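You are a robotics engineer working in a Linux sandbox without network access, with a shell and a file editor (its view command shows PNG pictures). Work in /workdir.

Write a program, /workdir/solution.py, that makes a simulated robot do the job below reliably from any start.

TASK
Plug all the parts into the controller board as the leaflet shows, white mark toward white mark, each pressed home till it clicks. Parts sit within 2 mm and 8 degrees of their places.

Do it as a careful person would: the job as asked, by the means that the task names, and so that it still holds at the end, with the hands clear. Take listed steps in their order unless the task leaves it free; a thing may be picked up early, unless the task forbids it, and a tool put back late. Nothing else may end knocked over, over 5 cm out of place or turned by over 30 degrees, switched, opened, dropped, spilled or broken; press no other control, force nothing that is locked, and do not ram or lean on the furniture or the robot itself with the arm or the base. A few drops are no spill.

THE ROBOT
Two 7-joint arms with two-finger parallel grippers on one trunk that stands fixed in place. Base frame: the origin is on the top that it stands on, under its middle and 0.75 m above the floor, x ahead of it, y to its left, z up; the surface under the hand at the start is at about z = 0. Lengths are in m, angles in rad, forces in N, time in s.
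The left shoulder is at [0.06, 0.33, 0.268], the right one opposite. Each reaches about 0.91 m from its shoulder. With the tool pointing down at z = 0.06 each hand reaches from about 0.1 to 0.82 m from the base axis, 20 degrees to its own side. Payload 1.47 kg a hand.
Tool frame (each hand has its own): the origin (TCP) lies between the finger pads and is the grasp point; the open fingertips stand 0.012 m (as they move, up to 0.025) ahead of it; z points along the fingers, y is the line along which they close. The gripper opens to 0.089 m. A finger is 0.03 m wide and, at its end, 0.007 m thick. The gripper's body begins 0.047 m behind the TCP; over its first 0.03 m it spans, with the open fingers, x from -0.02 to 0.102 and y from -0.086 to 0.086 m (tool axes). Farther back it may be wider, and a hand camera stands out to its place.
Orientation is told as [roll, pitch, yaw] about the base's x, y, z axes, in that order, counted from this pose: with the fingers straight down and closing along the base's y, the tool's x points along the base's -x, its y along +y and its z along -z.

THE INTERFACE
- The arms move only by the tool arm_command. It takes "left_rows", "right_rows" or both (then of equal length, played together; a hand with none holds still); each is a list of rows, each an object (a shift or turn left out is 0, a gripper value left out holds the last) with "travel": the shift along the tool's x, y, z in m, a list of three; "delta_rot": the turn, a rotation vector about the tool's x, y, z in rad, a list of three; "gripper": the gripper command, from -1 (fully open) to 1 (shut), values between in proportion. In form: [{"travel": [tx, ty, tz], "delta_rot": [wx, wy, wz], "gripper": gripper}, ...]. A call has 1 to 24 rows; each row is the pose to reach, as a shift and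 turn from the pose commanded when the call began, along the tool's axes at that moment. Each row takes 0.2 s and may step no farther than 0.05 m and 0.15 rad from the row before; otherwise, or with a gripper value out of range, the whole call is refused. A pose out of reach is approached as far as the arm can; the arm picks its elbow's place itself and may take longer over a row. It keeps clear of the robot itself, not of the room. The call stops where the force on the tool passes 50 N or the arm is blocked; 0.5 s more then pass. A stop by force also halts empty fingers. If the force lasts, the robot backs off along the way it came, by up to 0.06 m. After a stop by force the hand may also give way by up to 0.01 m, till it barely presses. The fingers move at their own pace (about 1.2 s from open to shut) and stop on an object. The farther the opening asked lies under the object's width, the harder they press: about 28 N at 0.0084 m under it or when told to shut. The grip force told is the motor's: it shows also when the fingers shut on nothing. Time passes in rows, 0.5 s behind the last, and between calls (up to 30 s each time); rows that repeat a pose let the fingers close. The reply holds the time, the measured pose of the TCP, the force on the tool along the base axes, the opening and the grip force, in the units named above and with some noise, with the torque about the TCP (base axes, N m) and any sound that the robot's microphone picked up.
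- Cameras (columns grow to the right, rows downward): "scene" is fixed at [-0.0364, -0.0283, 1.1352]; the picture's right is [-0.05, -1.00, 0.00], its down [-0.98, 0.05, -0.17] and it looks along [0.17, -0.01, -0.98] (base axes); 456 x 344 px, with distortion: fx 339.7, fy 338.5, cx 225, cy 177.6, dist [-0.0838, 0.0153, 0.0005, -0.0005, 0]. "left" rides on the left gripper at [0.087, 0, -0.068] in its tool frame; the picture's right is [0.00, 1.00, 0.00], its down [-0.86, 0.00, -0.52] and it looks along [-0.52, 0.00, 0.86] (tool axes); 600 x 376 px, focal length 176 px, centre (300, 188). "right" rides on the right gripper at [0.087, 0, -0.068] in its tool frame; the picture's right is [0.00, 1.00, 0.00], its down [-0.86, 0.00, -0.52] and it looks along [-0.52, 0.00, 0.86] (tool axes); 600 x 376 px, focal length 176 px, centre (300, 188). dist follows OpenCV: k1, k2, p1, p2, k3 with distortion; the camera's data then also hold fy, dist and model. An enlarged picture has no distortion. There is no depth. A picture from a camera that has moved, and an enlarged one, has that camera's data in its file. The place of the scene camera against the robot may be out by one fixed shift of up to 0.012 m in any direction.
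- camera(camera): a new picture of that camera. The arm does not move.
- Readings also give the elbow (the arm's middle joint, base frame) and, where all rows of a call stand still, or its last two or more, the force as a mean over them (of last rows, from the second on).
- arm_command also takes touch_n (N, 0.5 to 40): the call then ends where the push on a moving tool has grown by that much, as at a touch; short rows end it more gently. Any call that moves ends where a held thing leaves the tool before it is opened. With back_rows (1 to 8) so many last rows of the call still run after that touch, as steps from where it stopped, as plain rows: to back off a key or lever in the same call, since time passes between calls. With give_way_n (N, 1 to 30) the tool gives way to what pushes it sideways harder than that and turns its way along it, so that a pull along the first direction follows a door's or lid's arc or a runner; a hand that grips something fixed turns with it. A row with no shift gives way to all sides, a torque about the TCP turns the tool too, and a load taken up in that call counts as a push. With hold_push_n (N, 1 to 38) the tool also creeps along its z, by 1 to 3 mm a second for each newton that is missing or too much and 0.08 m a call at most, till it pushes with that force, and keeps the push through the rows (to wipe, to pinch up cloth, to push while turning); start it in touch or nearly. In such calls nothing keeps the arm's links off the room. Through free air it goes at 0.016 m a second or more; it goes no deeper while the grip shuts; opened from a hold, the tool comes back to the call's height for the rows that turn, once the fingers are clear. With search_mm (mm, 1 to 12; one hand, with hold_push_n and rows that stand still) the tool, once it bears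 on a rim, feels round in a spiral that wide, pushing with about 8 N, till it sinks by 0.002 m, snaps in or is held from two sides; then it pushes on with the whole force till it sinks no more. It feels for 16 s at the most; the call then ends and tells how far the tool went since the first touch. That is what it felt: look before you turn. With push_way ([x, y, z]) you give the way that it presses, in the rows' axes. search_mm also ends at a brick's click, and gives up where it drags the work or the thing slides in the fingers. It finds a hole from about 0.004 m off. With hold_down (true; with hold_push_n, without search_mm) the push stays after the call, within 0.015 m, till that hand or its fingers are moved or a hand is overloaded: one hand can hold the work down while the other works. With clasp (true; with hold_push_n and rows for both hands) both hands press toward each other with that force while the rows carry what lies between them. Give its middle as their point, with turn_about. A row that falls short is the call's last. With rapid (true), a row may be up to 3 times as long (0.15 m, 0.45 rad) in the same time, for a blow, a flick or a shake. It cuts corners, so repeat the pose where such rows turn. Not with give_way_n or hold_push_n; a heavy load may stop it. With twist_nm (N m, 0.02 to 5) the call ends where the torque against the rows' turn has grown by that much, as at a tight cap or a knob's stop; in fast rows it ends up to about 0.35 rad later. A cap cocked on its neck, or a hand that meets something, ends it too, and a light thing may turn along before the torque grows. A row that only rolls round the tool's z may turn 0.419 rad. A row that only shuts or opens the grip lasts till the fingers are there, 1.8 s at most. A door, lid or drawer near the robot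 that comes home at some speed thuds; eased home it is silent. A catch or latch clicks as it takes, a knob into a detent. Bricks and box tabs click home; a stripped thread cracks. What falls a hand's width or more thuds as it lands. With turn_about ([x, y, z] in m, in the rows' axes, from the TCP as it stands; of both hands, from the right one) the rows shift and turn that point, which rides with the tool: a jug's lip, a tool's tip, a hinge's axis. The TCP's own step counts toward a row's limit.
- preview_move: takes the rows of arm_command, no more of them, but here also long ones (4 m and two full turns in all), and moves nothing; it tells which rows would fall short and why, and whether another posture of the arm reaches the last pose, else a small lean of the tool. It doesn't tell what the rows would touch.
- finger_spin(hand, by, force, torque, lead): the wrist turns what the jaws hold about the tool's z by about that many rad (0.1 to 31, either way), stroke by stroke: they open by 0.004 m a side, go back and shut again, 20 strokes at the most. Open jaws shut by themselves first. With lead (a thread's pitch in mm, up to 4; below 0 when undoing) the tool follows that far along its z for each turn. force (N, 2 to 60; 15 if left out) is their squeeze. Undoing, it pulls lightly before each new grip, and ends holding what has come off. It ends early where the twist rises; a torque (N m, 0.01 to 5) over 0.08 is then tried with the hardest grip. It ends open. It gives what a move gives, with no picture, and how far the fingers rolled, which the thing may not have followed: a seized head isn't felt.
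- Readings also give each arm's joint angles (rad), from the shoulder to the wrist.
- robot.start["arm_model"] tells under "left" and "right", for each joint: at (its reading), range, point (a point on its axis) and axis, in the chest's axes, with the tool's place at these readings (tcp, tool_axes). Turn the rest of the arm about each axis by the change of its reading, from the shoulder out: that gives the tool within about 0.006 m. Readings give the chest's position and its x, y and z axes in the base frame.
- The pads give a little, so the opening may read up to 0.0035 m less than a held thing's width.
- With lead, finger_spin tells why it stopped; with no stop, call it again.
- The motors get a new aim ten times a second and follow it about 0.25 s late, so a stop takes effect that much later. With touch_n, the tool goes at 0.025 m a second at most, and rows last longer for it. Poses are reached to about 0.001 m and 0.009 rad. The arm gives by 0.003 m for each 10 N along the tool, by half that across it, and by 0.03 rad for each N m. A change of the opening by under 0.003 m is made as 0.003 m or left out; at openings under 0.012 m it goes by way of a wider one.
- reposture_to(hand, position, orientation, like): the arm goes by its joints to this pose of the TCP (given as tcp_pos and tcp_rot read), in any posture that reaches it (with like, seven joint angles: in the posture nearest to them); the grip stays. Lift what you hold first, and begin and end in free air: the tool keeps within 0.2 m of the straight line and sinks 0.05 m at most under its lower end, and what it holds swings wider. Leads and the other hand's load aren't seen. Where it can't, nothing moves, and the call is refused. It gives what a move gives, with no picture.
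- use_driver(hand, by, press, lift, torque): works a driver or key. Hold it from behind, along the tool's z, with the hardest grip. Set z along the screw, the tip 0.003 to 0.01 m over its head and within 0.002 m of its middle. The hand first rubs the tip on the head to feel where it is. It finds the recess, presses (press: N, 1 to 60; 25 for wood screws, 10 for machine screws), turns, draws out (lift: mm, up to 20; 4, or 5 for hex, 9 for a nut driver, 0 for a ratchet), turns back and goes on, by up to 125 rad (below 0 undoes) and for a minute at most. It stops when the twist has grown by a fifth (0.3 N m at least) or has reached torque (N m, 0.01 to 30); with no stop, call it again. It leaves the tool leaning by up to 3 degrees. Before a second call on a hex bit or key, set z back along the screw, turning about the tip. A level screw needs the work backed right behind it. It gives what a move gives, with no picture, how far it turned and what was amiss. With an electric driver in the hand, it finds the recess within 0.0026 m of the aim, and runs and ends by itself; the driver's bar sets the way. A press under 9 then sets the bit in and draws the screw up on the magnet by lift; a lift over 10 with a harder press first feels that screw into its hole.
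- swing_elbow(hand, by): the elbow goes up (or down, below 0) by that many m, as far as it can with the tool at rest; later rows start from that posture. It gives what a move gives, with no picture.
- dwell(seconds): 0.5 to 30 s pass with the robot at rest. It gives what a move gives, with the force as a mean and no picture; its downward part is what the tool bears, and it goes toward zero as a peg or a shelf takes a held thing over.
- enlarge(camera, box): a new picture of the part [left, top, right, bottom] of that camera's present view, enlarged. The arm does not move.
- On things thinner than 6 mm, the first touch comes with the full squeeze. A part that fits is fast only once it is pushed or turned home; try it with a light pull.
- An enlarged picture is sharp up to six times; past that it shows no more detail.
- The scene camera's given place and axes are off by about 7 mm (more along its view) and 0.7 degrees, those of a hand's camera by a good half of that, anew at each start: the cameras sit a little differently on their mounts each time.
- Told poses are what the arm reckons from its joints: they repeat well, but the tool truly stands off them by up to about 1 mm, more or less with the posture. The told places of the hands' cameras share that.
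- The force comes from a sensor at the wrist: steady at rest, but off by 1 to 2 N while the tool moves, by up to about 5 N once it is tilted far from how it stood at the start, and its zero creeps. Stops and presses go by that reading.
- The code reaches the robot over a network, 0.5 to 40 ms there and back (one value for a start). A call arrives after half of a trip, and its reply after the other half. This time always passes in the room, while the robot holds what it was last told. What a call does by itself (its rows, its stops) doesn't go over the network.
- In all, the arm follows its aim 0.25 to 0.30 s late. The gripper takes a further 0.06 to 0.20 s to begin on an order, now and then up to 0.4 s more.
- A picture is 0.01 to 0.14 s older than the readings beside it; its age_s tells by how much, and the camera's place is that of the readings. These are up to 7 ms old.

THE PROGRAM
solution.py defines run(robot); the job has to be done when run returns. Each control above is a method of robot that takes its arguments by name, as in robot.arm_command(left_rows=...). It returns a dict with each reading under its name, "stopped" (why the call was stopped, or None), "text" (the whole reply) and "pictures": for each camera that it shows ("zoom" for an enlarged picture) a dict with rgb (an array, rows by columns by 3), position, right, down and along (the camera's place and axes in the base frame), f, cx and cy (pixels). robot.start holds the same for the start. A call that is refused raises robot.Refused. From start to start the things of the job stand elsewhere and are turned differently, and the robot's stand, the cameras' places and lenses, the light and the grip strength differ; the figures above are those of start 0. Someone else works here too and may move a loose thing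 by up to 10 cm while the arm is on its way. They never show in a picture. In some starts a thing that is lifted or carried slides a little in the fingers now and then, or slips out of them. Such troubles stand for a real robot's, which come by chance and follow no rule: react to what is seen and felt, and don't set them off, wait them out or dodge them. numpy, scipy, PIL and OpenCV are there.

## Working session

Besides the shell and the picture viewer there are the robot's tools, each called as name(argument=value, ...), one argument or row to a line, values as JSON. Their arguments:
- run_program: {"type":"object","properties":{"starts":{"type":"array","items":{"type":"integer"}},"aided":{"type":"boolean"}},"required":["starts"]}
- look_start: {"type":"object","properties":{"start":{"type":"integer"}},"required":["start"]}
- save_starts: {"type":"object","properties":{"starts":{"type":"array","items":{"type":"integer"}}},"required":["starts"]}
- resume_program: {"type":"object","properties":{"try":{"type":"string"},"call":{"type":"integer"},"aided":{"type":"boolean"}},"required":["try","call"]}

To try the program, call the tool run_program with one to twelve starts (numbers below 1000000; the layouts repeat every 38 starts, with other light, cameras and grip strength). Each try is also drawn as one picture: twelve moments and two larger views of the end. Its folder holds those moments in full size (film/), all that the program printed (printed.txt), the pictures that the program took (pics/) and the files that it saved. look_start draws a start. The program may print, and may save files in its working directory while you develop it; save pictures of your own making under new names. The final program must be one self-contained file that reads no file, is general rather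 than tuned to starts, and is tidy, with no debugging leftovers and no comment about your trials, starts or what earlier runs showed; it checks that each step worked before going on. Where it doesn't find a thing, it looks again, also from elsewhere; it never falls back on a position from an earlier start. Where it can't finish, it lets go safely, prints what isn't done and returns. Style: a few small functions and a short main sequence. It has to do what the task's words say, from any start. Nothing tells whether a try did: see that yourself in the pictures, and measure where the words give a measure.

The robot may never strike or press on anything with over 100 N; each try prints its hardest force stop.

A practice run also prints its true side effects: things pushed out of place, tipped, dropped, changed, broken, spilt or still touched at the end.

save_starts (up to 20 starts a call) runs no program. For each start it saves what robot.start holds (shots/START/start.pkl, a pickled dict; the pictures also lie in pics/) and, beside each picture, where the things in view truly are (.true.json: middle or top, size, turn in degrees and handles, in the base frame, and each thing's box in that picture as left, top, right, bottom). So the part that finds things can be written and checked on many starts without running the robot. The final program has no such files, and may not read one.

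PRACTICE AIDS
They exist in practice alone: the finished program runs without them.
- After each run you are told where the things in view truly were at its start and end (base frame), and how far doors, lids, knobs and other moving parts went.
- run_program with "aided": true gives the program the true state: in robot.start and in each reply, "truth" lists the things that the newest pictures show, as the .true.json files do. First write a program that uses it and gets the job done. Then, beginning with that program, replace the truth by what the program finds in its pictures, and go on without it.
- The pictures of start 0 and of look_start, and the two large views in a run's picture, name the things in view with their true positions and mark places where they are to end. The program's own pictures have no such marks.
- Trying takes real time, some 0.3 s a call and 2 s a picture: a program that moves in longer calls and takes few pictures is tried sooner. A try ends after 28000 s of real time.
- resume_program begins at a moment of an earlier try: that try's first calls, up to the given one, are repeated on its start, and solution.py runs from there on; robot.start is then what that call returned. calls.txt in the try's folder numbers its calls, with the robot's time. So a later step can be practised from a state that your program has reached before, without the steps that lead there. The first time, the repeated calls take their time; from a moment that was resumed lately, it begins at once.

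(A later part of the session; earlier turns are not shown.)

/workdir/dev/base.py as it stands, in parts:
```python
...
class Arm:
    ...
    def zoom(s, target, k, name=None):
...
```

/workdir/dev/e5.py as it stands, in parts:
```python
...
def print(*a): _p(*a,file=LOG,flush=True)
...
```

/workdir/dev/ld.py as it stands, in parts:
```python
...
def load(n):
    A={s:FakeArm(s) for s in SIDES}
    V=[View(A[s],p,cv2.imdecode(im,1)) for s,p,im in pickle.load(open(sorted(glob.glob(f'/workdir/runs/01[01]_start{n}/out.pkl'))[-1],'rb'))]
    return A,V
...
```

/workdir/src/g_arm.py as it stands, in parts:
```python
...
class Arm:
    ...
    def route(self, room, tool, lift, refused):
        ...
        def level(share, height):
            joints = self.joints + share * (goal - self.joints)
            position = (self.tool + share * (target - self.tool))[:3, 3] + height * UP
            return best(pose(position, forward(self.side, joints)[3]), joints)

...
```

run_program(
  starts=[153,157,160,163,166,171,175,180,182,189],
)

```text
start 153: the program ran to its end; ended at 1634 s after 932 calls; force stops 0; side effects: none; picture: runs/035_start153/film.png
truly, at the start (base frame, m): plug-in relay middle [0.371, 0.224, 0.016], turned -173.0 degrees; plug-in relay middle [0.303, 0.207, 0.016], turned 87.0 degrees; plug-in relay middle [0.432, -0.291, 0.016], turned 66.0 degrees; smoothing capacitor middle [0.397, -0.178, 0.016], turned -163.0 degrees; smoothing capacitor middle [0.142, -0.45, 0.011], turned -128.0 degrees; two-way terminal plug middle [0.381, 0.317, 0.013], turned -54.0 degrees; three-way terminal plug middle [0.282, 0.306, 0.013], turned 95.0 degrees; four-way terminal plug middle [0.436, -0.418, 0.008], turned 174.0 degrees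; yellow plug-in fuse middle [0.443, -0.163, 0.01], turned 164.0 degrees; red plug-in fuse middle [0.172, -0.313, 0.005], turned 92.0 degrees; motor driver module middle [0.211, 0.38, 0.013], turned 136.0 degrees; processor module middle [0.096, -0.143, 0.008], turned -176.0 degrees; plug-in buzzer middle [0.404, -0.356, 0.015], turned 94.0 degrees; display module middle [0.24, 0.214, 0.014], turned -11.0 degrees; orange pointer knob middle [0.133, -0.252, 0.009], turned -82.0 degrees; orange pointer knob middle [0.379, 0.409, 0.014], turned -106.0 degrees
truly, at the end (base frame, m): plug-in relay middle [0.356, 0.03, 0.038], turned -90.0 degrees; plug-in relay middle [0.356, 0.08, 0.038], turned -90.0 degrees; plug-in relay middle [0.356, 0.13, 0.038], turned -90.0 degrees; smoothing capacitor middle [0.358, -0.035, 0.038], turned -91.0 degrees; smoothing capacitor middle [0.358, -0.09, 0.038], turned -91.0 degrees; two-way terminal plug middle [0.412, 0.13, 0.033], turned -90.0 degrees; three-way terminal plug middle [0.412, 0.08, 0.033], turned -90.0 degrees; four-way terminal plug middle [0.412, 0.025, 0.033], turned -90.0 degrees; yellow plug-in fuse middle [0.412, -0.038, 0.037], turned 89.0 degrees; red plug-in fuse middle [0.412, -0.092, 0.036], turned 91.0 degrees; motor driver module middle [0.303, 0.13, 0.032], turned -90.0 degrees; motor driver module middle [0.303, 0.08, 0.032], turned -90.0 degrees; processor module middle [0.303, -0.002, 0.029], turned -90.0 degrees; plug-in buzzer middle [0.303, -0.09, 0.03], turned 115.0 degrees; display module middle [0.252, 0.1, 0.03], turned -90.0 degrees; orange pointer knob middle [0.254, -0.075, 0.035], turned -91.0 degrees

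start 157: the program ran to its end; ended at 1874 s after 1047 calls; force stops 0; side effects: none; picture: runs/035_start157/film.png
truly, at the start (base frame, m): plug-in relay middle [0.443, 0.454, 0.016], turned 71.0 degrees; plug-in relay middle [0.349, 0.433, 0.016], turned -113.0 degrees; plug-in relay middle [0.321, -0.03, 0.016], turned -118.0 degrees; smoothing capacitor middle [0.433, 0.033, 0.016], turned -56.0 degrees; smoothing capacitor middle [0.285, -0.14, 0.016], turned 77.0 degrees; two-way terminal plug middle [0.388, 0.59, 0.013], turned 77.0 degrees; three-way terminal plug middle [0.271, 0.547, 0.013], turned 1.0 degrees; four-way terminal plug middle [0.405, -0.041, 0.013], turned -94.0 degrees; yellow plug-in fuse middle [0.496, 0.131, 0.005], turned -120.0 degrees; motor driver module middle [0.29, 0.653, 0.008], turned 165.0 degrees; motor driver module middle [0.233, 0.621, 0.013], turned 147.0 degrees; processor module middle [0.115, 0.048, 0.008], turned 62.0 degrees; plug-in buzzer middle [0.364, -0.095, 0.015], turned 26.0 degrees; display module middle [0.159, 0.122, 0.01], turned -161.0 degrees; orange pointer knob middle [0.245, -0.07, 0.014], turned -90.0 degrees; orange pointer knob middle [0.366, 0.502, 0.014], turned 74.0 degrees
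truly, at the end (base frame, m): plug-in relay middle [0.356, 0.23, 0.038], turned -90.0 degrees; plug-in relay middle [0.356, 0.28, 0.038], turned -90.0 degrees; plug-in relay middle [0.356, 0.33, 0.038], turned -90.0 degrees; smoothing capacitor middle [0.358, 0.11, 0.038], turned -91.0 degrees; smoothing capacitor middle [0.358, 0.165, 0.038], turned -90.0 degrees; two-way terminal plug middle [0.412, 0.33, 0.033], turned -90.0 degrees; three-way terminal plug middle [0.412, 0.28, 0.033], turned -90.0 degrees; four-way terminal plug middle [0.412, 0.225, 0.033], turned -90.0 degrees; yellow plug-in fuse middle [0.412, 0.162, 0.036], turned 90.0 degrees; red plug-in fuse middle [0.412, 0.108, 0.036], turned 90.0 degrees; motor driver module middle [0.303, 0.28, 0.032], turned -90.0 degrees; motor driver module middle [0.303, 0.33, 0.032], turned -90.0 degrees; processor module middle [0.303, 0.198, 0.029], turned -90.0 degrees; plug-in buzzer middle [0.303, 0.11, 0.03], turned -135.0 degrees; display module middle [0.252, 0.3, 0.03], turned -90.0 degrees; orange pointer knob middle [0.254, 0.125, 0.035], turned -89.0 degrees
a part has slipped out of the fingers
the processor was not gripped
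the processor is not where it seemed to be

start 160: the program ran to its end; ended at 1544 s after 896 calls; force stops 0; side effects: none; picture: runs/035_start160/film.png
truly, at the start (base frame, m): plug-in relay middle [0.392, 0.415, 0.016], turned 103.0 degrees; plug-in relay middle [0.29, 0.446, 0.016], turned -94.0 degrees; plug-in relay middle [0.486, -0.119, 0.011], turned 94.0 degrees; smoothing capacitor middle [0.295, 0.031, 0.016], turned -131.0 degrees; smoothing capacitor middle [0.327, -0.082, 0.016], turned 34.0 degrees; two-way terminal plug middle [0.377, 0.504, 0.013], turned -7.0 degrees; three-way terminal plug middle [0.244, 0.558, 0.013], turned -137.0 degrees; four-way terminal plug middle [0.421, -0.049, 0.013], turned 86.0 degrees; yellow plug-in fuse middle [0.412, 0.007, 0.01], turned 30.0 degrees; red plug-in fuse middle [0.138, -0.175, 0.005], turned -53.0 degrees; motor driver module middle [0.296, 0.607, 0.013], turned 99.0 degrees; motor driver module middle [0.257, 0.603, 0.013], turned -66.0 degrees; processor module middle [0.156, 0.157, 0.008], turned -45.0 degrees; plug-in buzzer middle [0.372, -0.111, 0.015], turned -91.0 degrees; display module middle [0.098, 0.456, 0.009], turned -62.0 degrees; orange pointer knob middle [0.245, -0.102, 0.014], turned 62.0 degrees
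truly, at the end (base frame, m): plug-in relay middle [0.356, 0.33, 0.038], turned -90.0 degrees; plug-in relay middle [0.356, 0.28, 0.038], turned -89.0 degrees; plug-in relay middle [0.356, 0.23, 0.038], turned -90.0 degrees; smoothing capacitor middle [0.358, 0.165, 0.038], turned -90.0 degrees; smoothing capacitor middle [0.358, 0.11, 0.038], turned -91.0 degrees; two-way terminal plug middle [0.412, 0.33, 0.033], turned -90.0 degrees; three-way terminal plug middle [0.412, 0.28, 0.033], turned -90.0 degrees; four-way terminal plug middle [0.412, 0.225, 0.033], turned -90.0 degrees; yellow plug-in fuse middle [0.412, 0.162, 0.036], turned 90.0 degrees; red plug-in fuse middle [0.412, 0.108, 0.036], turned 91.0 degrees; motor driver module middle [0.303, 0.33, 0.032], turned -90.0 degrees; motor driver module middle [0.303, 0.28, 0.032], turned -90.0 degrees; processor module middle [0.303, 0.198, 0.029], turned -90.0 degrees; plug-in buzzer middle [0.303, 0.11, 0.03], turned -57.0 degrees; display module middle [0.252, 0.3, 0.03], turned -90.0 degrees; orange pointer knob middle [0.254, 0.195, 0.035], turned -90.0 degrees
the motor driver was not gripped

start 163: the program ran to its end; ended at 1973 s after 1084 calls; force stops 0; side effects: none; picture: runs/035_start163/film.png
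truly, at the start (base frame, m): plug-in relay middle [0.322, 0.208, 0.016], turned 159.0 degrees; plug-in relay middle [0.282, 0.254, 0.016], turned -23.0 degrees; plug-in relay middle [0.439, -0.281, 0.011], turned -95.0 degrees; smoothing capacitor middle [0.334, -0.185, 0.016], turned -49.0 degrees; smoothing capacitor middle [0.214, -0.282, 0.016], turned -26.0 degrees; two-way terminal plug middle [0.405, 0.323, 0.013], turned -11.0 degrees; three-way terminal plug middle [0.293, 0.339, 0.013], turned -127.0 degrees; four-way terminal plug middle [0.378, -0.344, 0.013], turned -85.0 degrees; yellow plug-in fuse middle [0.435, -0.013, 0.009], turned 79.0 degrees; red plug-in fuse middle [0.124, -0.233, 0.009], turned -35.0 degrees; motor driver module middle [0.259, 0.422, 0.013], turned -20.0 degrees; motor driver module middle [0.218, 0.353, 0.013], turned -129.0 degrees; processor module middle [0.105, 0.059, 0.008], turned -78.0 degrees; plug-in buzzer middle [0.35, -0.258, 0.015], turned -141.0 degrees; display module middle [0.035, 0.138, 0.009], turned 124.0 degrees; orange pointer knob middle [0.169, -0.292, 0.014], turned -107.0 degrees
truly, at the end (base frame, m): plug-in relay middle [0.306, 0.13, 0.038], turned -90.0 degrees; plug-in relay middle [0.306, 0.03, 0.038], turned -90.0 degrees; plug-in relay middle [0.306, 0.08, 0.038], turned -90.0 degrees; smoothing capacitor middle [0.308, -0.035, 0.038], turned -90.0 degrees; smoothing capacitor middle [0.308, -0.09, 0.038], turned -89.0 degrees; two-way terminal plug middle [0.362, 0.13, 0.033], turned -90.0 degrees; three-way terminal plug middle [0.362, 0.08, 0.033], turned -90.0 degrees; four-way terminal plug middle [0.362, 0.025, 0.033], turned -90.0 degrees; yellow plug-in fuse middle [0.362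, -0.038, 0.037], turned 90.0 degrees; red plug-in fuse middle [0.362, -0.092, 0.036], turned 91.0 degrees; motor driver module middle [0.253, 0.13, 0.032], turned -90.0 degrees; motor driver module middle [0.253, 0.08, 0.032], turned -90.0 degrees; processor module middle [0.253, -0.002, 0.029], turned -90.0 degrees; plug-in buzzer middle [0.253, -0.09, 0.03], turned -57.0 degrees; display module middle [0.202, 0.1, 0.03], turned -90.0 degrees; orange pointer knob middle [0.204, -0.075, 0.035], turned -90.0 degrees
the yellow fuse did not click

start 166: the program ran to its end; ended at 1827 s after 1020 calls; force stops 0; side effects: none; picture: runs/035_start166/film.png
truly, at the start (base frame, m): plug-in relay middle [0.419, 0.203, 0.016], turned -99.0 degrees; plug-in relay middle [0.355, 0.206, 0.016], turned -57.0 degrees; plug-in relay middle [0.368, -0.332, 0.016], turned -169.0 degrees; smoothing capacitor middle [0.373, -0.17, 0.016], turned -23.0 degrees; smoothing capacitor middle [0.316, -0.31, 0.016], turned -37.0 degrees; two-way terminal plug middle [0.385, 0.38, 0.013], turned -120.0 degrees; three-way terminal plug middle [0.22, 0.412, 0.013], turned -59.0 degrees; four-way terminal plug middle [0.526, -0.388, 0.008], turned 123.0 degrees; yellow plug-in fuse middle [0.438, -0.189, 0.01], turned 78.0 degrees; red plug-in fuse middle [0.215, -0.329, 0.01], turned 136.0 degrees; motor driver module middle [0.291, 0.421, 0.013], turned 147.0 degrees; motor driver module middle [0.36, 0.321, 0.013], turned 165.0 degrees; processor module middle [0.073, -0.16, 0.008], turned -30.0 degrees; plug-in buzzer middle [0.298, -0.253, 0.015], turned -13.0 degrees; display module middle [0.1, 0.184, 0.009], turned -94.0 degrees; orange pointer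 knob middle [0.229, -0.278, 0.014], turned -157.0 degrees
truly, at the end (base frame, m): plug-in relay middle [0.356, 0.08, 0.038], turned -90.0 degrees; plug-in relay middle [0.356, 0.03, 0.038], turned -90.0 degrees; plug-in relay middle [0.356, 0.13, 0.038], turned -90.0 degrees; smoothing capacitor middle [0.358, -0.035, 0.038], turned -87.0 degrees; smoothing capacitor middle [0.358, -0.09, 0.038], turned -92.0 degrees; two-way terminal plug middle [0.412, 0.13, 0.033], turned -90.0 degrees; three-way terminal plug middle [0.412, 0.08, 0.033], turned -91.0 degrees; four-way terminal plug middle [0.412, 0.025, 0.033], turned -90.0 degrees; yellow plug-in fuse middle [0.412, -0.038, 0.036], turned 90.0 degrees; red plug-in fuse middle [0.412, -0.092, 0.036], turned 90.0 degrees; motor driver module middle [0.303, 0.13, 0.032], turned -90.0 degrees; motor driver module middle [0.303, 0.08, 0.032], turned -90.0 degrees; processor module middle [0.303, -0.002, 0.029], turned -90.0 degrees; plug-in buzzer middle [0.303, -0.09, 0.03], turned -106.0 degrees; display module middle [0.252, 0.1, 0.03], turned -90.0 degrees; orange pointer knob middle [0.254, -0.075, 0.035], turned -89.0 degrees
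the relay is not where it seemed to be

start 171: the program ran to its end; ended at 1655 s after 979 calls; force stops 0; side effects: none; picture: runs/035_start171/film.png
truly, at the start (base frame, m): plug-in relay middle [0.361, 0.144, 0.016], turned 81.0 degrees; plug-in relay middle [0.44, 0.032, 0.011], turned -5.0 degrees; plug-in relay middle [0.368, -0.328, 0.016], turned -165.0 degrees; smoothing capacitor middle [0.25, -0.28, 0.016], turned -109.0 degrees; smoothing capacitor middle [0.247, -0.465, 0.016], turned -156.0 degrees; two-way terminal plug middle [0.434, 0.163, 0.008], turned 13.0 degrees; four-way terminal plug middle [0.392, -0.395, 0.013], turned -45.0 degrees; yellow plug-in fuse middle [0.436, -0.135, 0.007], turned 95.0 degrees; red plug-in fuse middle [0.165, -0.464, 0.01], turned 85.0 degrees; motor driver module middle [0.19, 0.315, 0.013], turned -155.0 degrees; plug-in buzzer middle [0.309, -0.464, 0.015], turned -55.0 degrees; display module middle [0.205, 0.118, 0.014], turned -29.0 degrees; orange pointer knob middle [0.188, -0.394, 0.014], turned 122.0 degrees; orange pointer knob middle [0.361, 0.186, 0.014], turned -53.0 degrees; controller board middle [0.28, -0.08, 0.02], turned -90.0 degrees; controller kit tray middle [0.28, -0.08, 0.007], turned -90.0 degrees
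truly, at the end (base frame, m): plug-in relay middle [0.306, -0.07, 0.038], turned -90.0 degrees; plug-in relay middle [0.306, 0.03, 0.038], turned -90.0 degrees; plug-in relay middle [0.306, -0.02, 0.038], turned -90.0 degrees; smoothing capacitor middle [0.308, -0.135, 0.038], turned -91.0 degrees; smoothing capacitor middle [0.308, -0.19, 0.038], turned -88.0 degrees; two-way terminal plug middle [0.362, 0.03, 0.033], turned -91.0 degrees; three-way terminal plug middle [0.362, -0.02, 0.033], turned -90.0 degrees; four-way terminal plug middle [0.362, -0.075, 0.033], turned -90.0 degrees; yellow plug-in fuse middle [0.362, -0.138, 0.036], turned 90.0 degrees; red plug-in fuse middle [0.362, -0.192, 0.036], turned 90.0 degrees; motor driver module middle [0.253, -0.02, 0.032], turned -90.0 degrees; motor driver module middle [0.253, 0.03, 0.032], turned -90.0 degrees; processor module middle [0.253, -0.102, 0.029], turned -90.0 degrees; plug-in buzzer middle [0.253, -0.19, 0.03], turned 33.0 degrees; display module middle [0.202, 0.0, 0.03], turned -90.0 degrees; orange pointer knob middle [0.204, -0.105, 0.035], turned -89.0 degrees
the relay is not where it seemed to be

start 175: the program ran to its end; ended at 1771 s after 1093 calls; force stops 0; side effects: none; picture: runs/035_start175/film.png
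truly, at the start (base frame, m): plug-in relay middle [0.494, 0.161, 0.011], turned -160.0 degrees; plug-in relay middle [0.33, 0.335, 0.022], turned -90.0 degrees; plug-in relay middle [0.488, -0.186, 0.011], turned 86.0 degrees; smoothing capacitor middle [0.415, -0.095, 0.023], turned -90.0 degrees; smoothing capacitor middle [0.256, -0.34, 0.011], turned -114.0 degrees; two-way terminal plug middle [0.422, 0.453, 0.013], turned 82.0 degrees; three-way terminal plug middle [0.344, 0.438, 0.013], turned 32.0 degrees; four-way terminal plug middle [0.415, -0.231, 0.013], turned -23.0 degrees; yellow plug-in fuse middle [0.332, -0.056, 0.01], turned -24.0 degrees; red plug-in fuse middle [0.204, -0.313, 0.009], turned -4.0 degrees; motor driver module middle [0.293, 0.385, 0.013], turned 43.0 degrees; motor driver module middle [0.292, 0.516, 0.013], turned -38.0 degrees; processor module middle [0.113, -0.082, 0.008], turned 34.0 degrees; plug-in buzzer middle [0.353, -0.168, 0.015], turned 9.0 degrees; display module middle [0.158, 0.268, 0.01], turned -146.0 degrees; orange pointer knob middle [0.115, -0.216, 0.009], turned -139.0 degrees
truly, at the end (base frame, m): plug-in relay middle [0.352, 0.184, 0.038], turned -93.0 degrees; plug-in relay middle [0.354, 0.234, 0.038], turned -93.0 degrees; plug-in relay middle [0.349, 0.134, 0.038], turned -93.0 degrees; smoothing capacitor middle [0.348, 0.069, 0.038], turned -93.0 degrees; smoothing capacitor middle [0.345, 0.014, 0.038], turned -94.0 degrees; two-way terminal plug middle [0.41, 0.231, 0.033], turned -93.0 degrees; three-way terminal plug middle [0.408, 0.181, 0.033], turned -93.0 degrees; four-way terminal plug middle [0.405, 0.126, 0.033], turned -93.0 degrees; yellow plug-in fuse middle [0.402, 0.063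, 0.036], turned 87.0 degrees; red plug-in fuse middle [0.399, 0.009, 0.036], turned 88.0 degrees; motor driver module middle [0.301, 0.237, 0.032], turned -93.0 degrees; motor driver module middle [0.299, 0.187, 0.032], turned -93.0 degrees; processor module middle [0.295, 0.105, 0.029], turned -93.0 degrees; plug-in buzzer middle [0.29, 0.017, 0.03], turned -3.0 degrees; display module middle [0.249, 0.21, 0.03], turned -93.0 degrees; orange pointer knob middle [0.245, 0.105, 0.035], turned -93.0 degrees
the 4-way plug was not gripped
a part has shifted in the fingers

start 180: the program ran to its end; ended at 1814 s after 1000 calls; force stops 0; side effects: none; picture: runs/035_start180/film.png
truly, at the start (base frame, m): plug-in relay middle [0.339, 0.034, 0.016], turned 163.0 degrees; plug-in relay middle [0.499, -0.114, 0.011], turned 146.0 degrees; plug-in relay middle [0.446, -0.566, 0.016], turned -106.0 degrees; smoothing capacitor middle [0.415, -0.395, 0.023], turned -90.0 degrees; smoothing capacitor middle [0.328, -0.494, 0.016], turned -18.0 degrees; two-way terminal plug middle [0.373, 0.129, 0.013], turned 110.0 degrees; three-way terminal plug middle [0.327, 0.207, 0.013], turned 9.0 degrees; four-way terminal plug middle [0.371, -0.543, 0.013], turned 75.0 degrees; yellow plug-in fuse middle [0.495, -0.297, 0.005], turned 95.0 degrees; red plug-in fuse middle [0.206, -0.522, 0.011], turned 68.0 degrees; motor driver module middle [0.3, 0.156, 0.013], turned 76.0 degrees; motor driver module middle [0.327, 0.262, 0.008], turned 77.0 degrees; processor module middle [0.232, -0.411, 0.013], turned -83.0 degrees; plug-in buzzer middle [0.374, -0.453, 0.015], turned -126.0 degrees; orange pointer knob middle [0.118, -0.497, 0.009], turned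 156.0 degrees; orange pointer knob middle [0.432, 0.15, 0.014], turned -125.0 degrees
truly, at the end (base frame, m): plug-in relay middle [0.356, -0.12, 0.038], turned -90.0 degrees; plug-in relay middle [0.356, -0.17, 0.038], turned -90.0 degrees; plug-in relay middle [0.356, -0.07, 0.038], turned -90.0 degrees; smoothing capacitor middle [0.358, -0.235, 0.038], turned -91.0 degrees; smoothing capacitor middle [0.358, -0.29, 0.038], turned -89.0 degrees; two-way terminal plug middle [0.412, -0.07, 0.033], turned -90.0 degrees; three-way terminal plug middle [0.412, -0.12, 0.033], turned -90.0 degrees; four-way terminal plug middle [0.412, -0.175, 0.033], turned -90.0 degrees; yellow plug-in fuse middle [0.412, -0.239, 0.036], turned 90.0 degrees; red plug-in fuse middle [0.412, -0.292, 0.036], turned 90.0 degrees; motor driver module middle [0.303, -0.07, 0.032], turned -90.0 degrees; motor driver module middle [0.303, -0.12, 0.032], turned -90.0 degrees; processor module middle [0.303, -0.202, 0.029], turned -90.0 degrees; plug-in buzzer middle [0.303, -0.29, 0.03], turned -65.0 degrees; display module middle [0.252, -0.1, 0.03], turned -90.0 degrees; orange pointer knob middle [0.254, -0.275, 0.035], turned -90.0 degrees
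a part has slipped out of the fingers
a part has slipped out of the fingers

start 182: the program ran to its end; ended at 1997 s after 1122 calls; force stops 0; side effects: none; picture: runs/035_start182/film.png
truly, at the start (base frame, m): plug-in relay middle [0.428, 0.013, 0.016], turned 137.0 degrees; plug-in relay middle [0.382, 0.01, 0.016], turned 15.0 degrees; plug-in relay middle [0.287, -0.435, 0.016], turned -74.0 degrees; smoothing capacitor middle [0.404, -0.376, 0.016], turned 91.0 degrees; smoothing capacitor middle [0.303, -0.551, 0.016], turned -79.0 degrees; two-way terminal plug middle [0.448, 0.108, 0.013], turned -9.0 degrees; three-way terminal plug middle [0.209, 0.121, 0.013], turned 98.0 degrees; four-way terminal plug middle [0.379, -0.472, 0.013], turned -43.0 degrees; yellow plug-in fuse middle [0.488, -0.22, 0.009], turned 122.0 degrees; red plug-in fuse middle [0.218, -0.581, 0.01], turned 88.0 degrees; motor driver module middle [0.281, 0.125, 0.013], turned 75.0 degrees; motor driver module middle [0.282, 0.173, 0.013], turned 19.0 degrees; processor module middle [0.165, -0.298, 0.008], turned 75.0 degrees; plug-in buzzer middle [0.379, -0.557, 0.015], turned 166.0 degrees; display module middle [0.115, 0.005, 0.009], turned -104.0 degrees; orange pointer knob middle [0.132, -0.453, 0.009], turned -162.0 degrees
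truly, at the end (base frame, m): plug-in relay middle [0.356, -0.12, 0.038], turned -90.0 degrees; plug-in relay middle [0.356, -0.17, 0.038], turned -90.0 degrees; plug-in relay middle [0.356, -0.07, 0.038], turned -90.0 degrees; smoothing capacitor middle [0.358, -0.29, 0.038], turned -90.0 degrees; smoothing capacitor middle [0.358, -0.235, 0.038], turned -90.0 degrees; two-way terminal plug middle [0.412, -0.07, 0.033], turned -90.0 degrees; three-way terminal plug middle [0.412, -0.12, 0.033], turned -90.0 degrees; four-way terminal plug middle [0.412, -0.175, 0.033], turned -90.0 degrees; yellow plug-in fuse middle [0.412, -0.238, 0.036], turned 90.0 degrees; red plug-in fuse middle [0.412, -0.292, 0.036], turned 91.0 degrees; motor driver module middle [0.303, -0.12, 0.032], turned -90.0 degrees; motor driver module middle [0.303, -0.07, 0.032], turned -90.0 degrees; processor module middle [0.303, -0.202, 0.029], turned -90.0 degrees; plug-in buzzer middle [0.303, -0.29, 0.03], turned -167.0 degrees; display module middle [0.252, -0.1, 0.03], turned -90.0 degrees; orange pointer knob middle [0.254, -0.205, 0.035], turned -91.0 degrees
the red fuse was not gripped
the red fuse is not where it seemed to be
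a part has slipped out of the fingers
a part has slipped out of the fingers

start 189: the program ran to its end; ended at 2097 s after 1150 calls; force stops 0; side effects: none; picture: runs/035_start189/film.png
truly, at the start (base frame, m): plug-in relay middle [0.342, 0.349, 0.016], turned 106.0 degrees; plug-in relay middle [0.347, 0.303, 0.016], turned -173.0 degrees; plug-in relay middle [0.419, -0.218, 0.016], turned 1.0 degrees; smoothing capacitor middle [0.383, -0.076, 0.016], turned 128.0 degrees; smoothing capacitor middle [0.327, -0.213, 0.016], turned 107.0 degrees; two-way terminal plug middle [0.376, 0.476, 0.013], turned 70.0 degrees; three-way terminal plug middle [0.262, 0.52, 0.013], turned -108.0 degrees; four-way terminal plug middle [0.398, -0.15, 0.013], turned 50.0 degrees; yellow plug-in fuse middle [0.494, 0.184, 0.005], turned -101.0 degrees; red plug-in fuse middle [0.179, -0.154, 0.009], turned -99.0 degrees; motor driver module middle [0.226, 0.519, 0.013], turned -84.0 degrees; processor module middle [0.127, -0.042, 0.008], turned -139.0 degrees; plug-in buzzer middle [0.35, -0.157, 0.015], turned 176.0 degrees; display module middle [0.242, 0.306, 0.014], turned 3.0 degrees; orange pointer knob middle [0.217, -0.256, 0.014], turned -115.0 degrees; orange pointer knob middle [0.436, 0.461, 0.014], turned 3.0 degrees
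truly, at the end (base frame, m): plug-in relay middle [0.356, 0.13, 0.038], turned -90.0 degrees; plug-in relay middle [0.356, 0.18, 0.038], turned -90.0 degrees; plug-in relay middle [0.356, 0.23, 0.038], turned -90.0 degrees; smoothing capacitor middle [0.358, 0.01, 0.038], turned -91.0 degrees; smoothing capacitor middle [0.358, 0.065, 0.038], turned -90.0 degrees; two-way terminal plug middle [0.412, 0.23, 0.033], turned -90.0 degrees; three-way terminal plug middle [0.412, 0.18, 0.033], turned -90.0 degrees; four-way terminal plug middle [0.412, 0.125, 0.033], turned -90.0 degrees; yellow plug-in fuse middle [0.412, 0.062, 0.036], turned 90.0 degrees; red plug-in fuse middle [0.412, 0.008, 0.036], turned 90.0 degrees; motor driver module middle [0.303, 0.18, 0.032], turned -90.0 degrees; motor driver module middle [0.303, 0.23, 0.032], turned -90.0 degrees; processor module middle [0.303, 0.098, 0.029], turned -90.0 degrees; plug-in buzzer middle [0.303, 0.01, 0.03], turned 147.0 degrees; display module middle [0.252, 0.2, 0.03], turned -90.0 degrees; orange pointer knob middle [0.254, 0.025, 0.035], turned -90.0 degrees
a part has slipped out of the fingers
a part has slipped out of the fingers
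a part has slipped out of the fingers
a part has slipped out of the fingers
a part has slipped out of the fingers
```

```bash
cd /workdir; ls runs/035_start153/ runs/035_start153/pics | tail -8; ls runs/035_start153/pics | wc -l; cat > /tmp/m.py <<'E'
import cv2,glob,numpy as np
ims=[]
for n in [153,157,160,163,166,171,175,180,182,189]:
    im=cv2.imread(f'/workdir/runs/035_start{n}/'+'film/'+sorted(__import__('os').listdir(f'/workdir/runs/035_start{n}/film'))[-1])
    f=sorted(glob.glob(f'/workdir/runs/035_start{n}/pics/*.png'))[-1]
    im=cv2.resize(cv2.imread(f),(600,376)); cv2.putText(im,f'{n} {f[-14:]}',(5,20),0,.6,(255,0,255),2); ims.append(im)
ims+=[ims[0]*0]*2
cv2.imwrite('/tmp/a.png',np.vstack([np.hstack(ims[i:i+3]) for i in range(0,12,3)]))
E
python /tmp/m.py
```

```text
944_zoom.json
944_zoom.png
949_zoom.json
949_zoom.png
967_zoom.json
967_zoom.png
975_zoom.json
975_zoom.png
296
```

View /tmp/a.png

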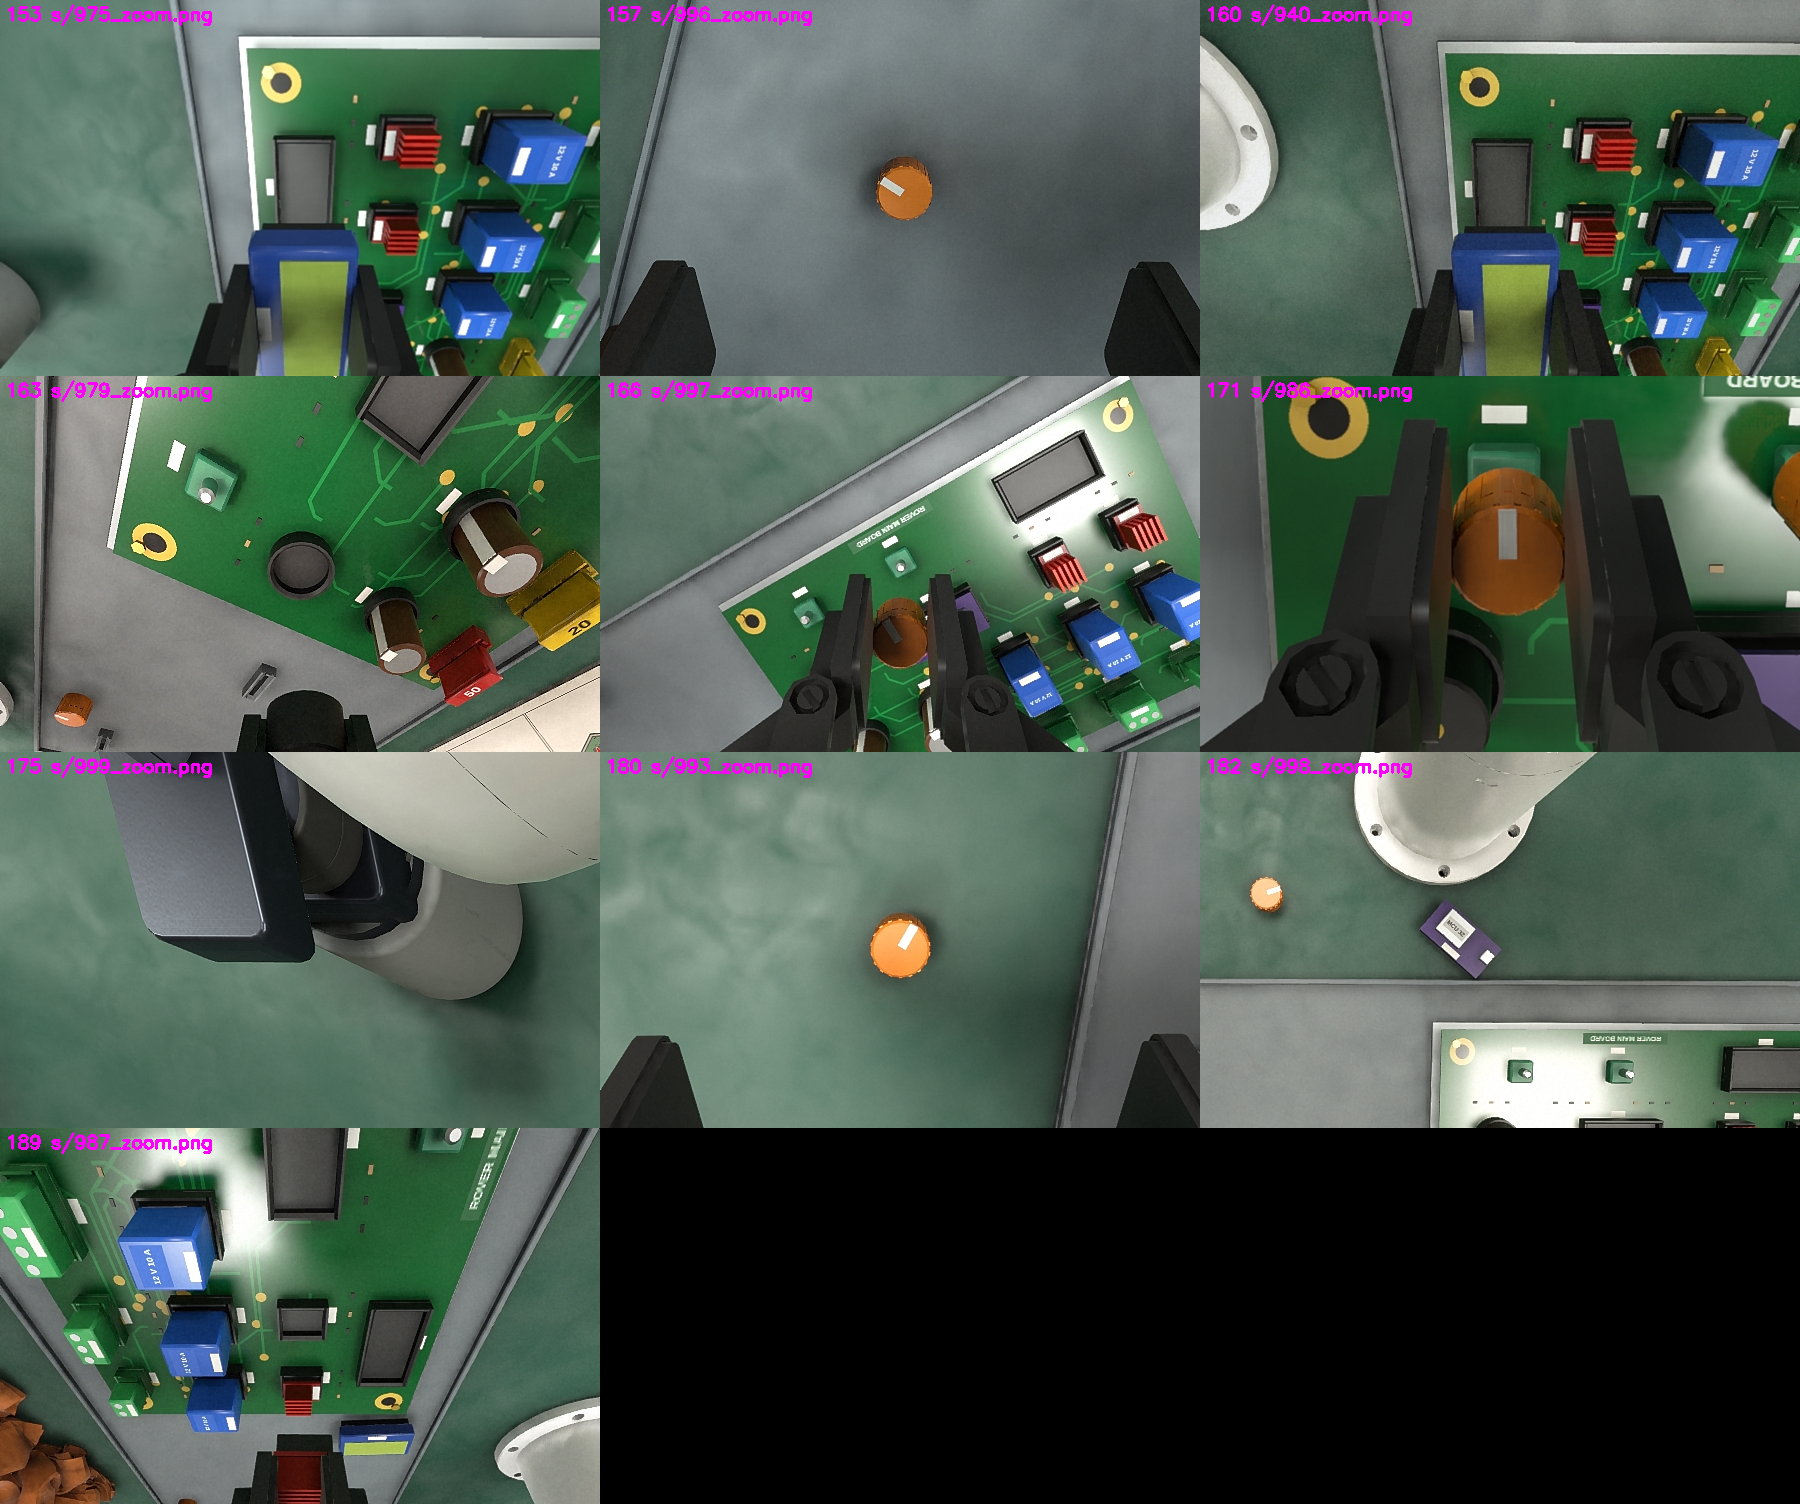

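```bash
cd /workdir && cat runs/035_start153/pics/975_zoom.json | head -c 500; cat > /tmp/m.py <<'E'
import cv2,glob,numpy as np,os,json
rows=[]
for n in [153,157,160,163,166,171,175,180,182,189]:
    d=f'/workdir/runs/035_start{n}/'
    im=cv2.imread(d+'film/'+sorted(os.listdir(d+'film'))[-1]); h,w=im.shape[:2]
    im=cv2.resize(im[int(h*.2):int(h*.75),int(w*.12):int(w*.88)],(480,260),interpolation=cv2.INTER_CUBIC); cv2.putText(im,f'{n}',(5,20),0,.6,(255,0,255),2)
    F=sorted(glob.glob(d+'pics/*zoom.json'),key=lambda f:int(os.path.basename(f).split('_')[0]))
    K=[]
    for f in F[::-1]:
        j=json.load(open(f)); 
        if j['position'][2]<.2 and j['f']>650 and all(abs(j['position'][1]-p)>.001 for p,_ in K): K.append((j['position'][1],f))
        if len(K)==2: break
    ks=[cv2.resize(cv2.imread(f[:-4]+'png')[0:325,170:430],(208,260)) for _,f in K[::-1]]
    rows.append(np.hstack([im,*ks]))
cv2.imwrite('/tmp/a.png',np.hstack([np.vstack(rows[:5]),np.vstack(rows[5:])]))
E
python /tmp/m.py
```

```text
{"position": [0.253, 0.1878, 0.1995], "right": [1.0, 0.001, -0.0021], "down": [0.002, -0.8553, 0.5181], "along": [-0.0013, -0.5181, -0.8553], "f": 351.4, "cx": 302.0, "cy": 226.0, "age_s": 0.099}
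```

View /tmp/a.png

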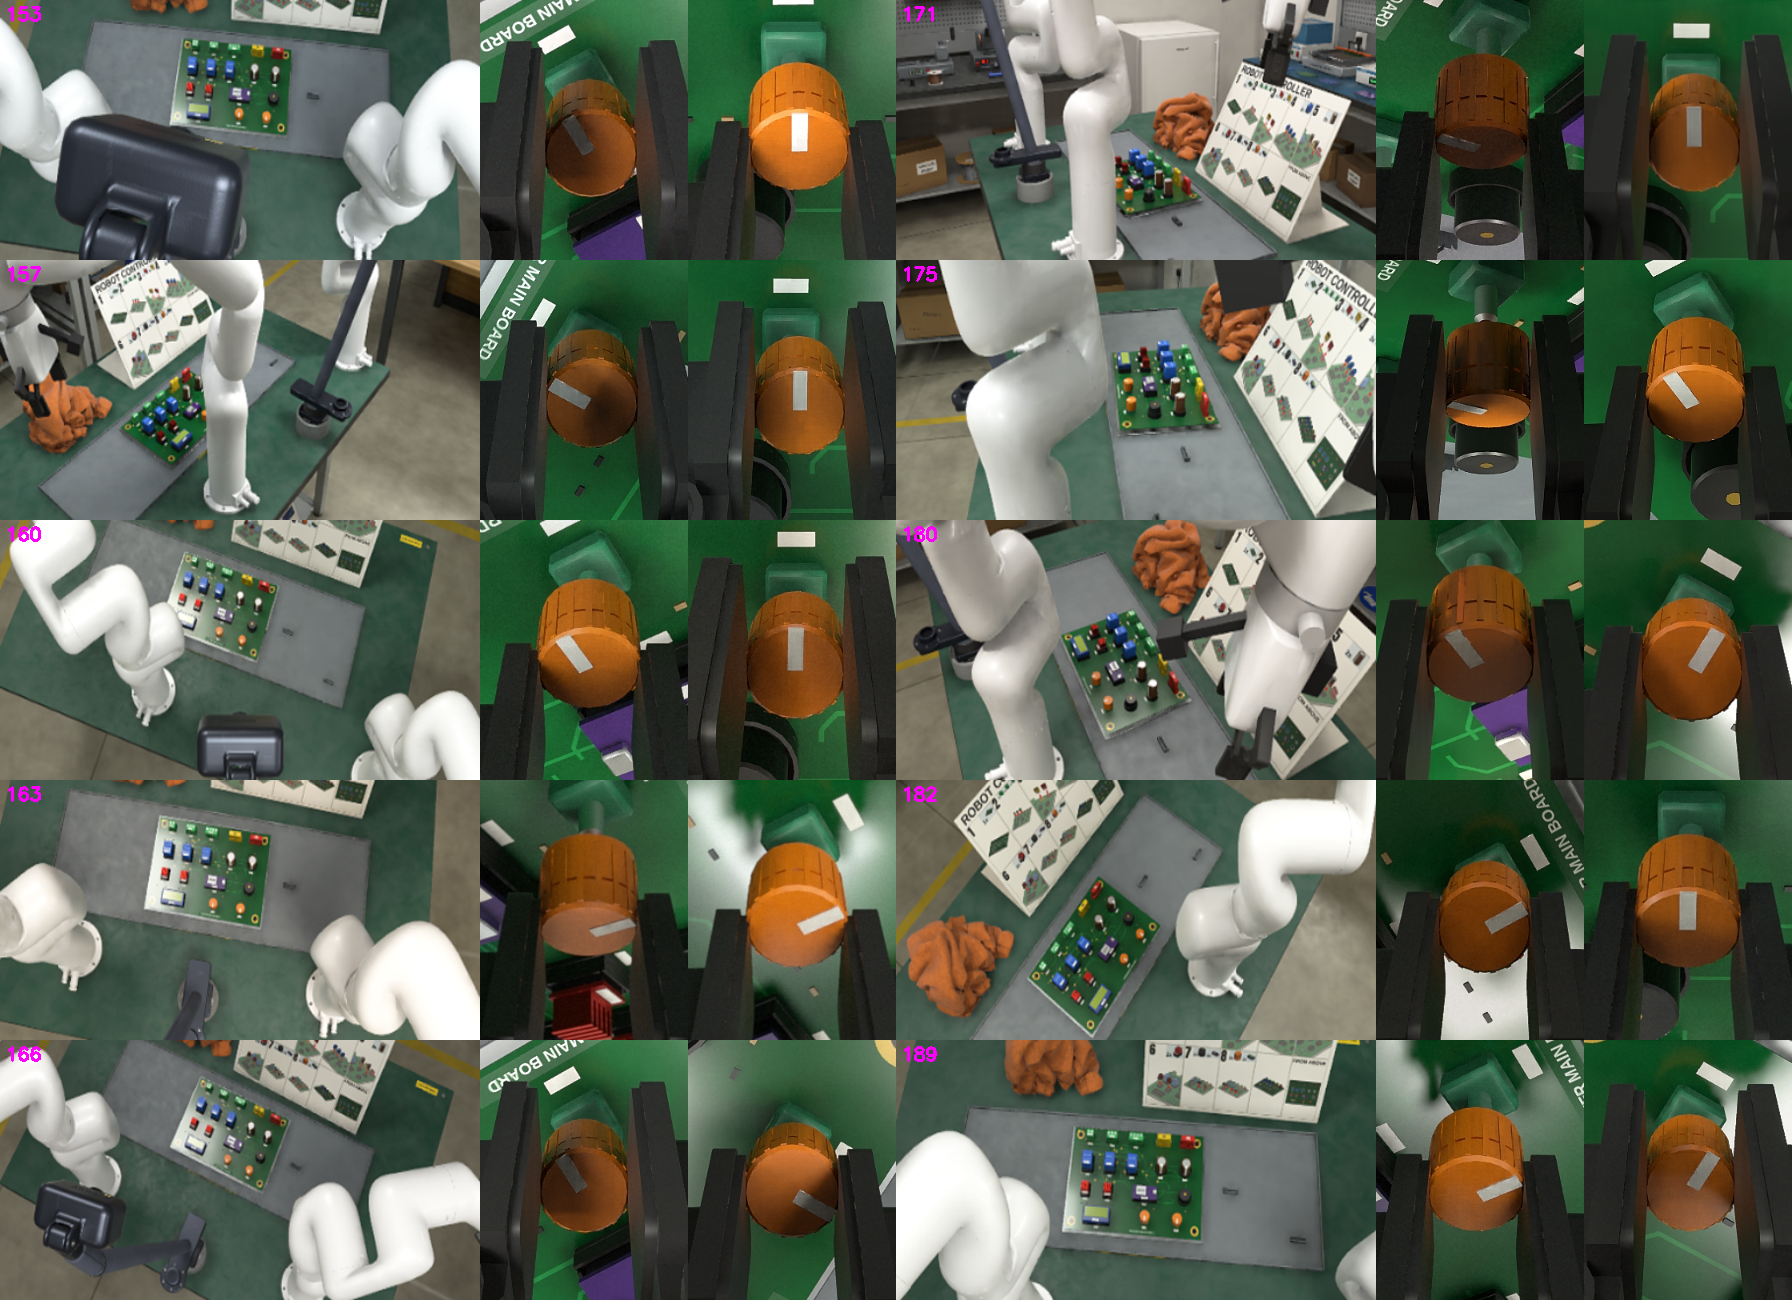

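```bash
cd /workdir && python - <<'E'
import cv2,numpy as np,glob,os
R=[]
for n in (157,171):
    d=f'/workdir/runs/035_start{n}/'
    im=cv2.imread(d+'film.png')[600:]
    f=sorted(glob.glob(d+'pics/*zoom.png'),key=lambda f:int(os.path.basename(f).split('_')[0]))[-1]
    R.append(np.hstack([im,cv2.resize(cv2.imread(f),(638,im.shape[0]))]))
cv2.imwrite('/tmp/a.png',np.vstack(R))
E
cmp solution.py runs/035_start189/solution.py && echo "solution.py is the version that was run"; cat runs/035_start*/printed.txt | sed 's/the .* was not gripped/not gripped/; s/the .* is not where.*/not where seen/' | sort | uniq -c
```

```text
solution.py is the version that was run
      1 a part has shifted in the fingers
     10 a part has slipped out of the fingers
      4 not gripped
      4 not where seen
      1 the yellow fuse did not click
```

View /tmp/a.png

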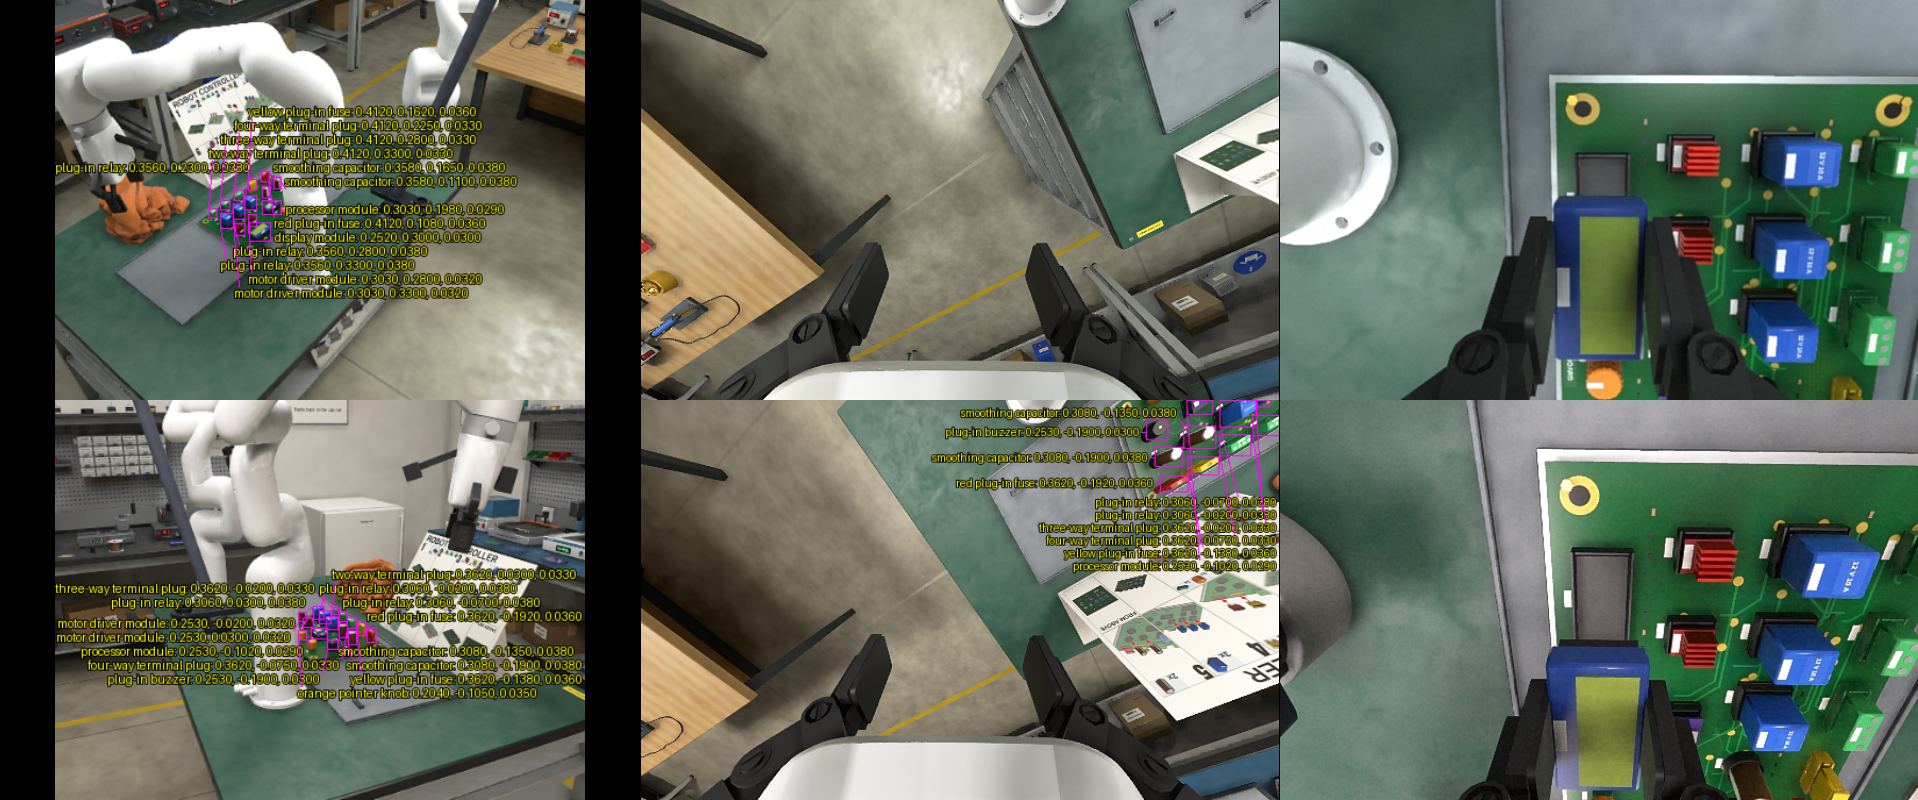

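```bash
cd /workdir && python - <<'E'
import cv2,numpy as np,glob,os
d='/workdir/runs/035_start171/'
a=cv2.imread(d+'film/'+sorted(os.listdir(d+'film'))[-1]); h,w=a.shape[:2]
a=cv2.resize(a[int(h*.47):int(h*.73),int(w*.40):int(w*.66)],(600,450),interpolation=cv2.INTER_CUBIC)
F=sorted(glob.glob(d+'pics/*zoom.png'),key=lambda f:int(os.path.basename(f).split('_')[0]))[-6:-1]
I=[a]+[cv2.resize(cv2.imread(f),(600,450)) for f in F]; print(F)
cv2.imwrite('/tmp/a.png',np.vstack([np.hstack(I[:3]),np.hstack(I[3:])]))
E
```

```text
['/workdir/runs/035_start171/pics/957_zoom.png', '/workdir/runs/035_start171/pics/973_zoom.png', '/workdir/runs/035_start171/pics/981_zoom.png', '/workdir/runs/035_start171/pics/986_zoom.png', '/workdir/runs/035_start171/pics/1003_zoom.png']
```

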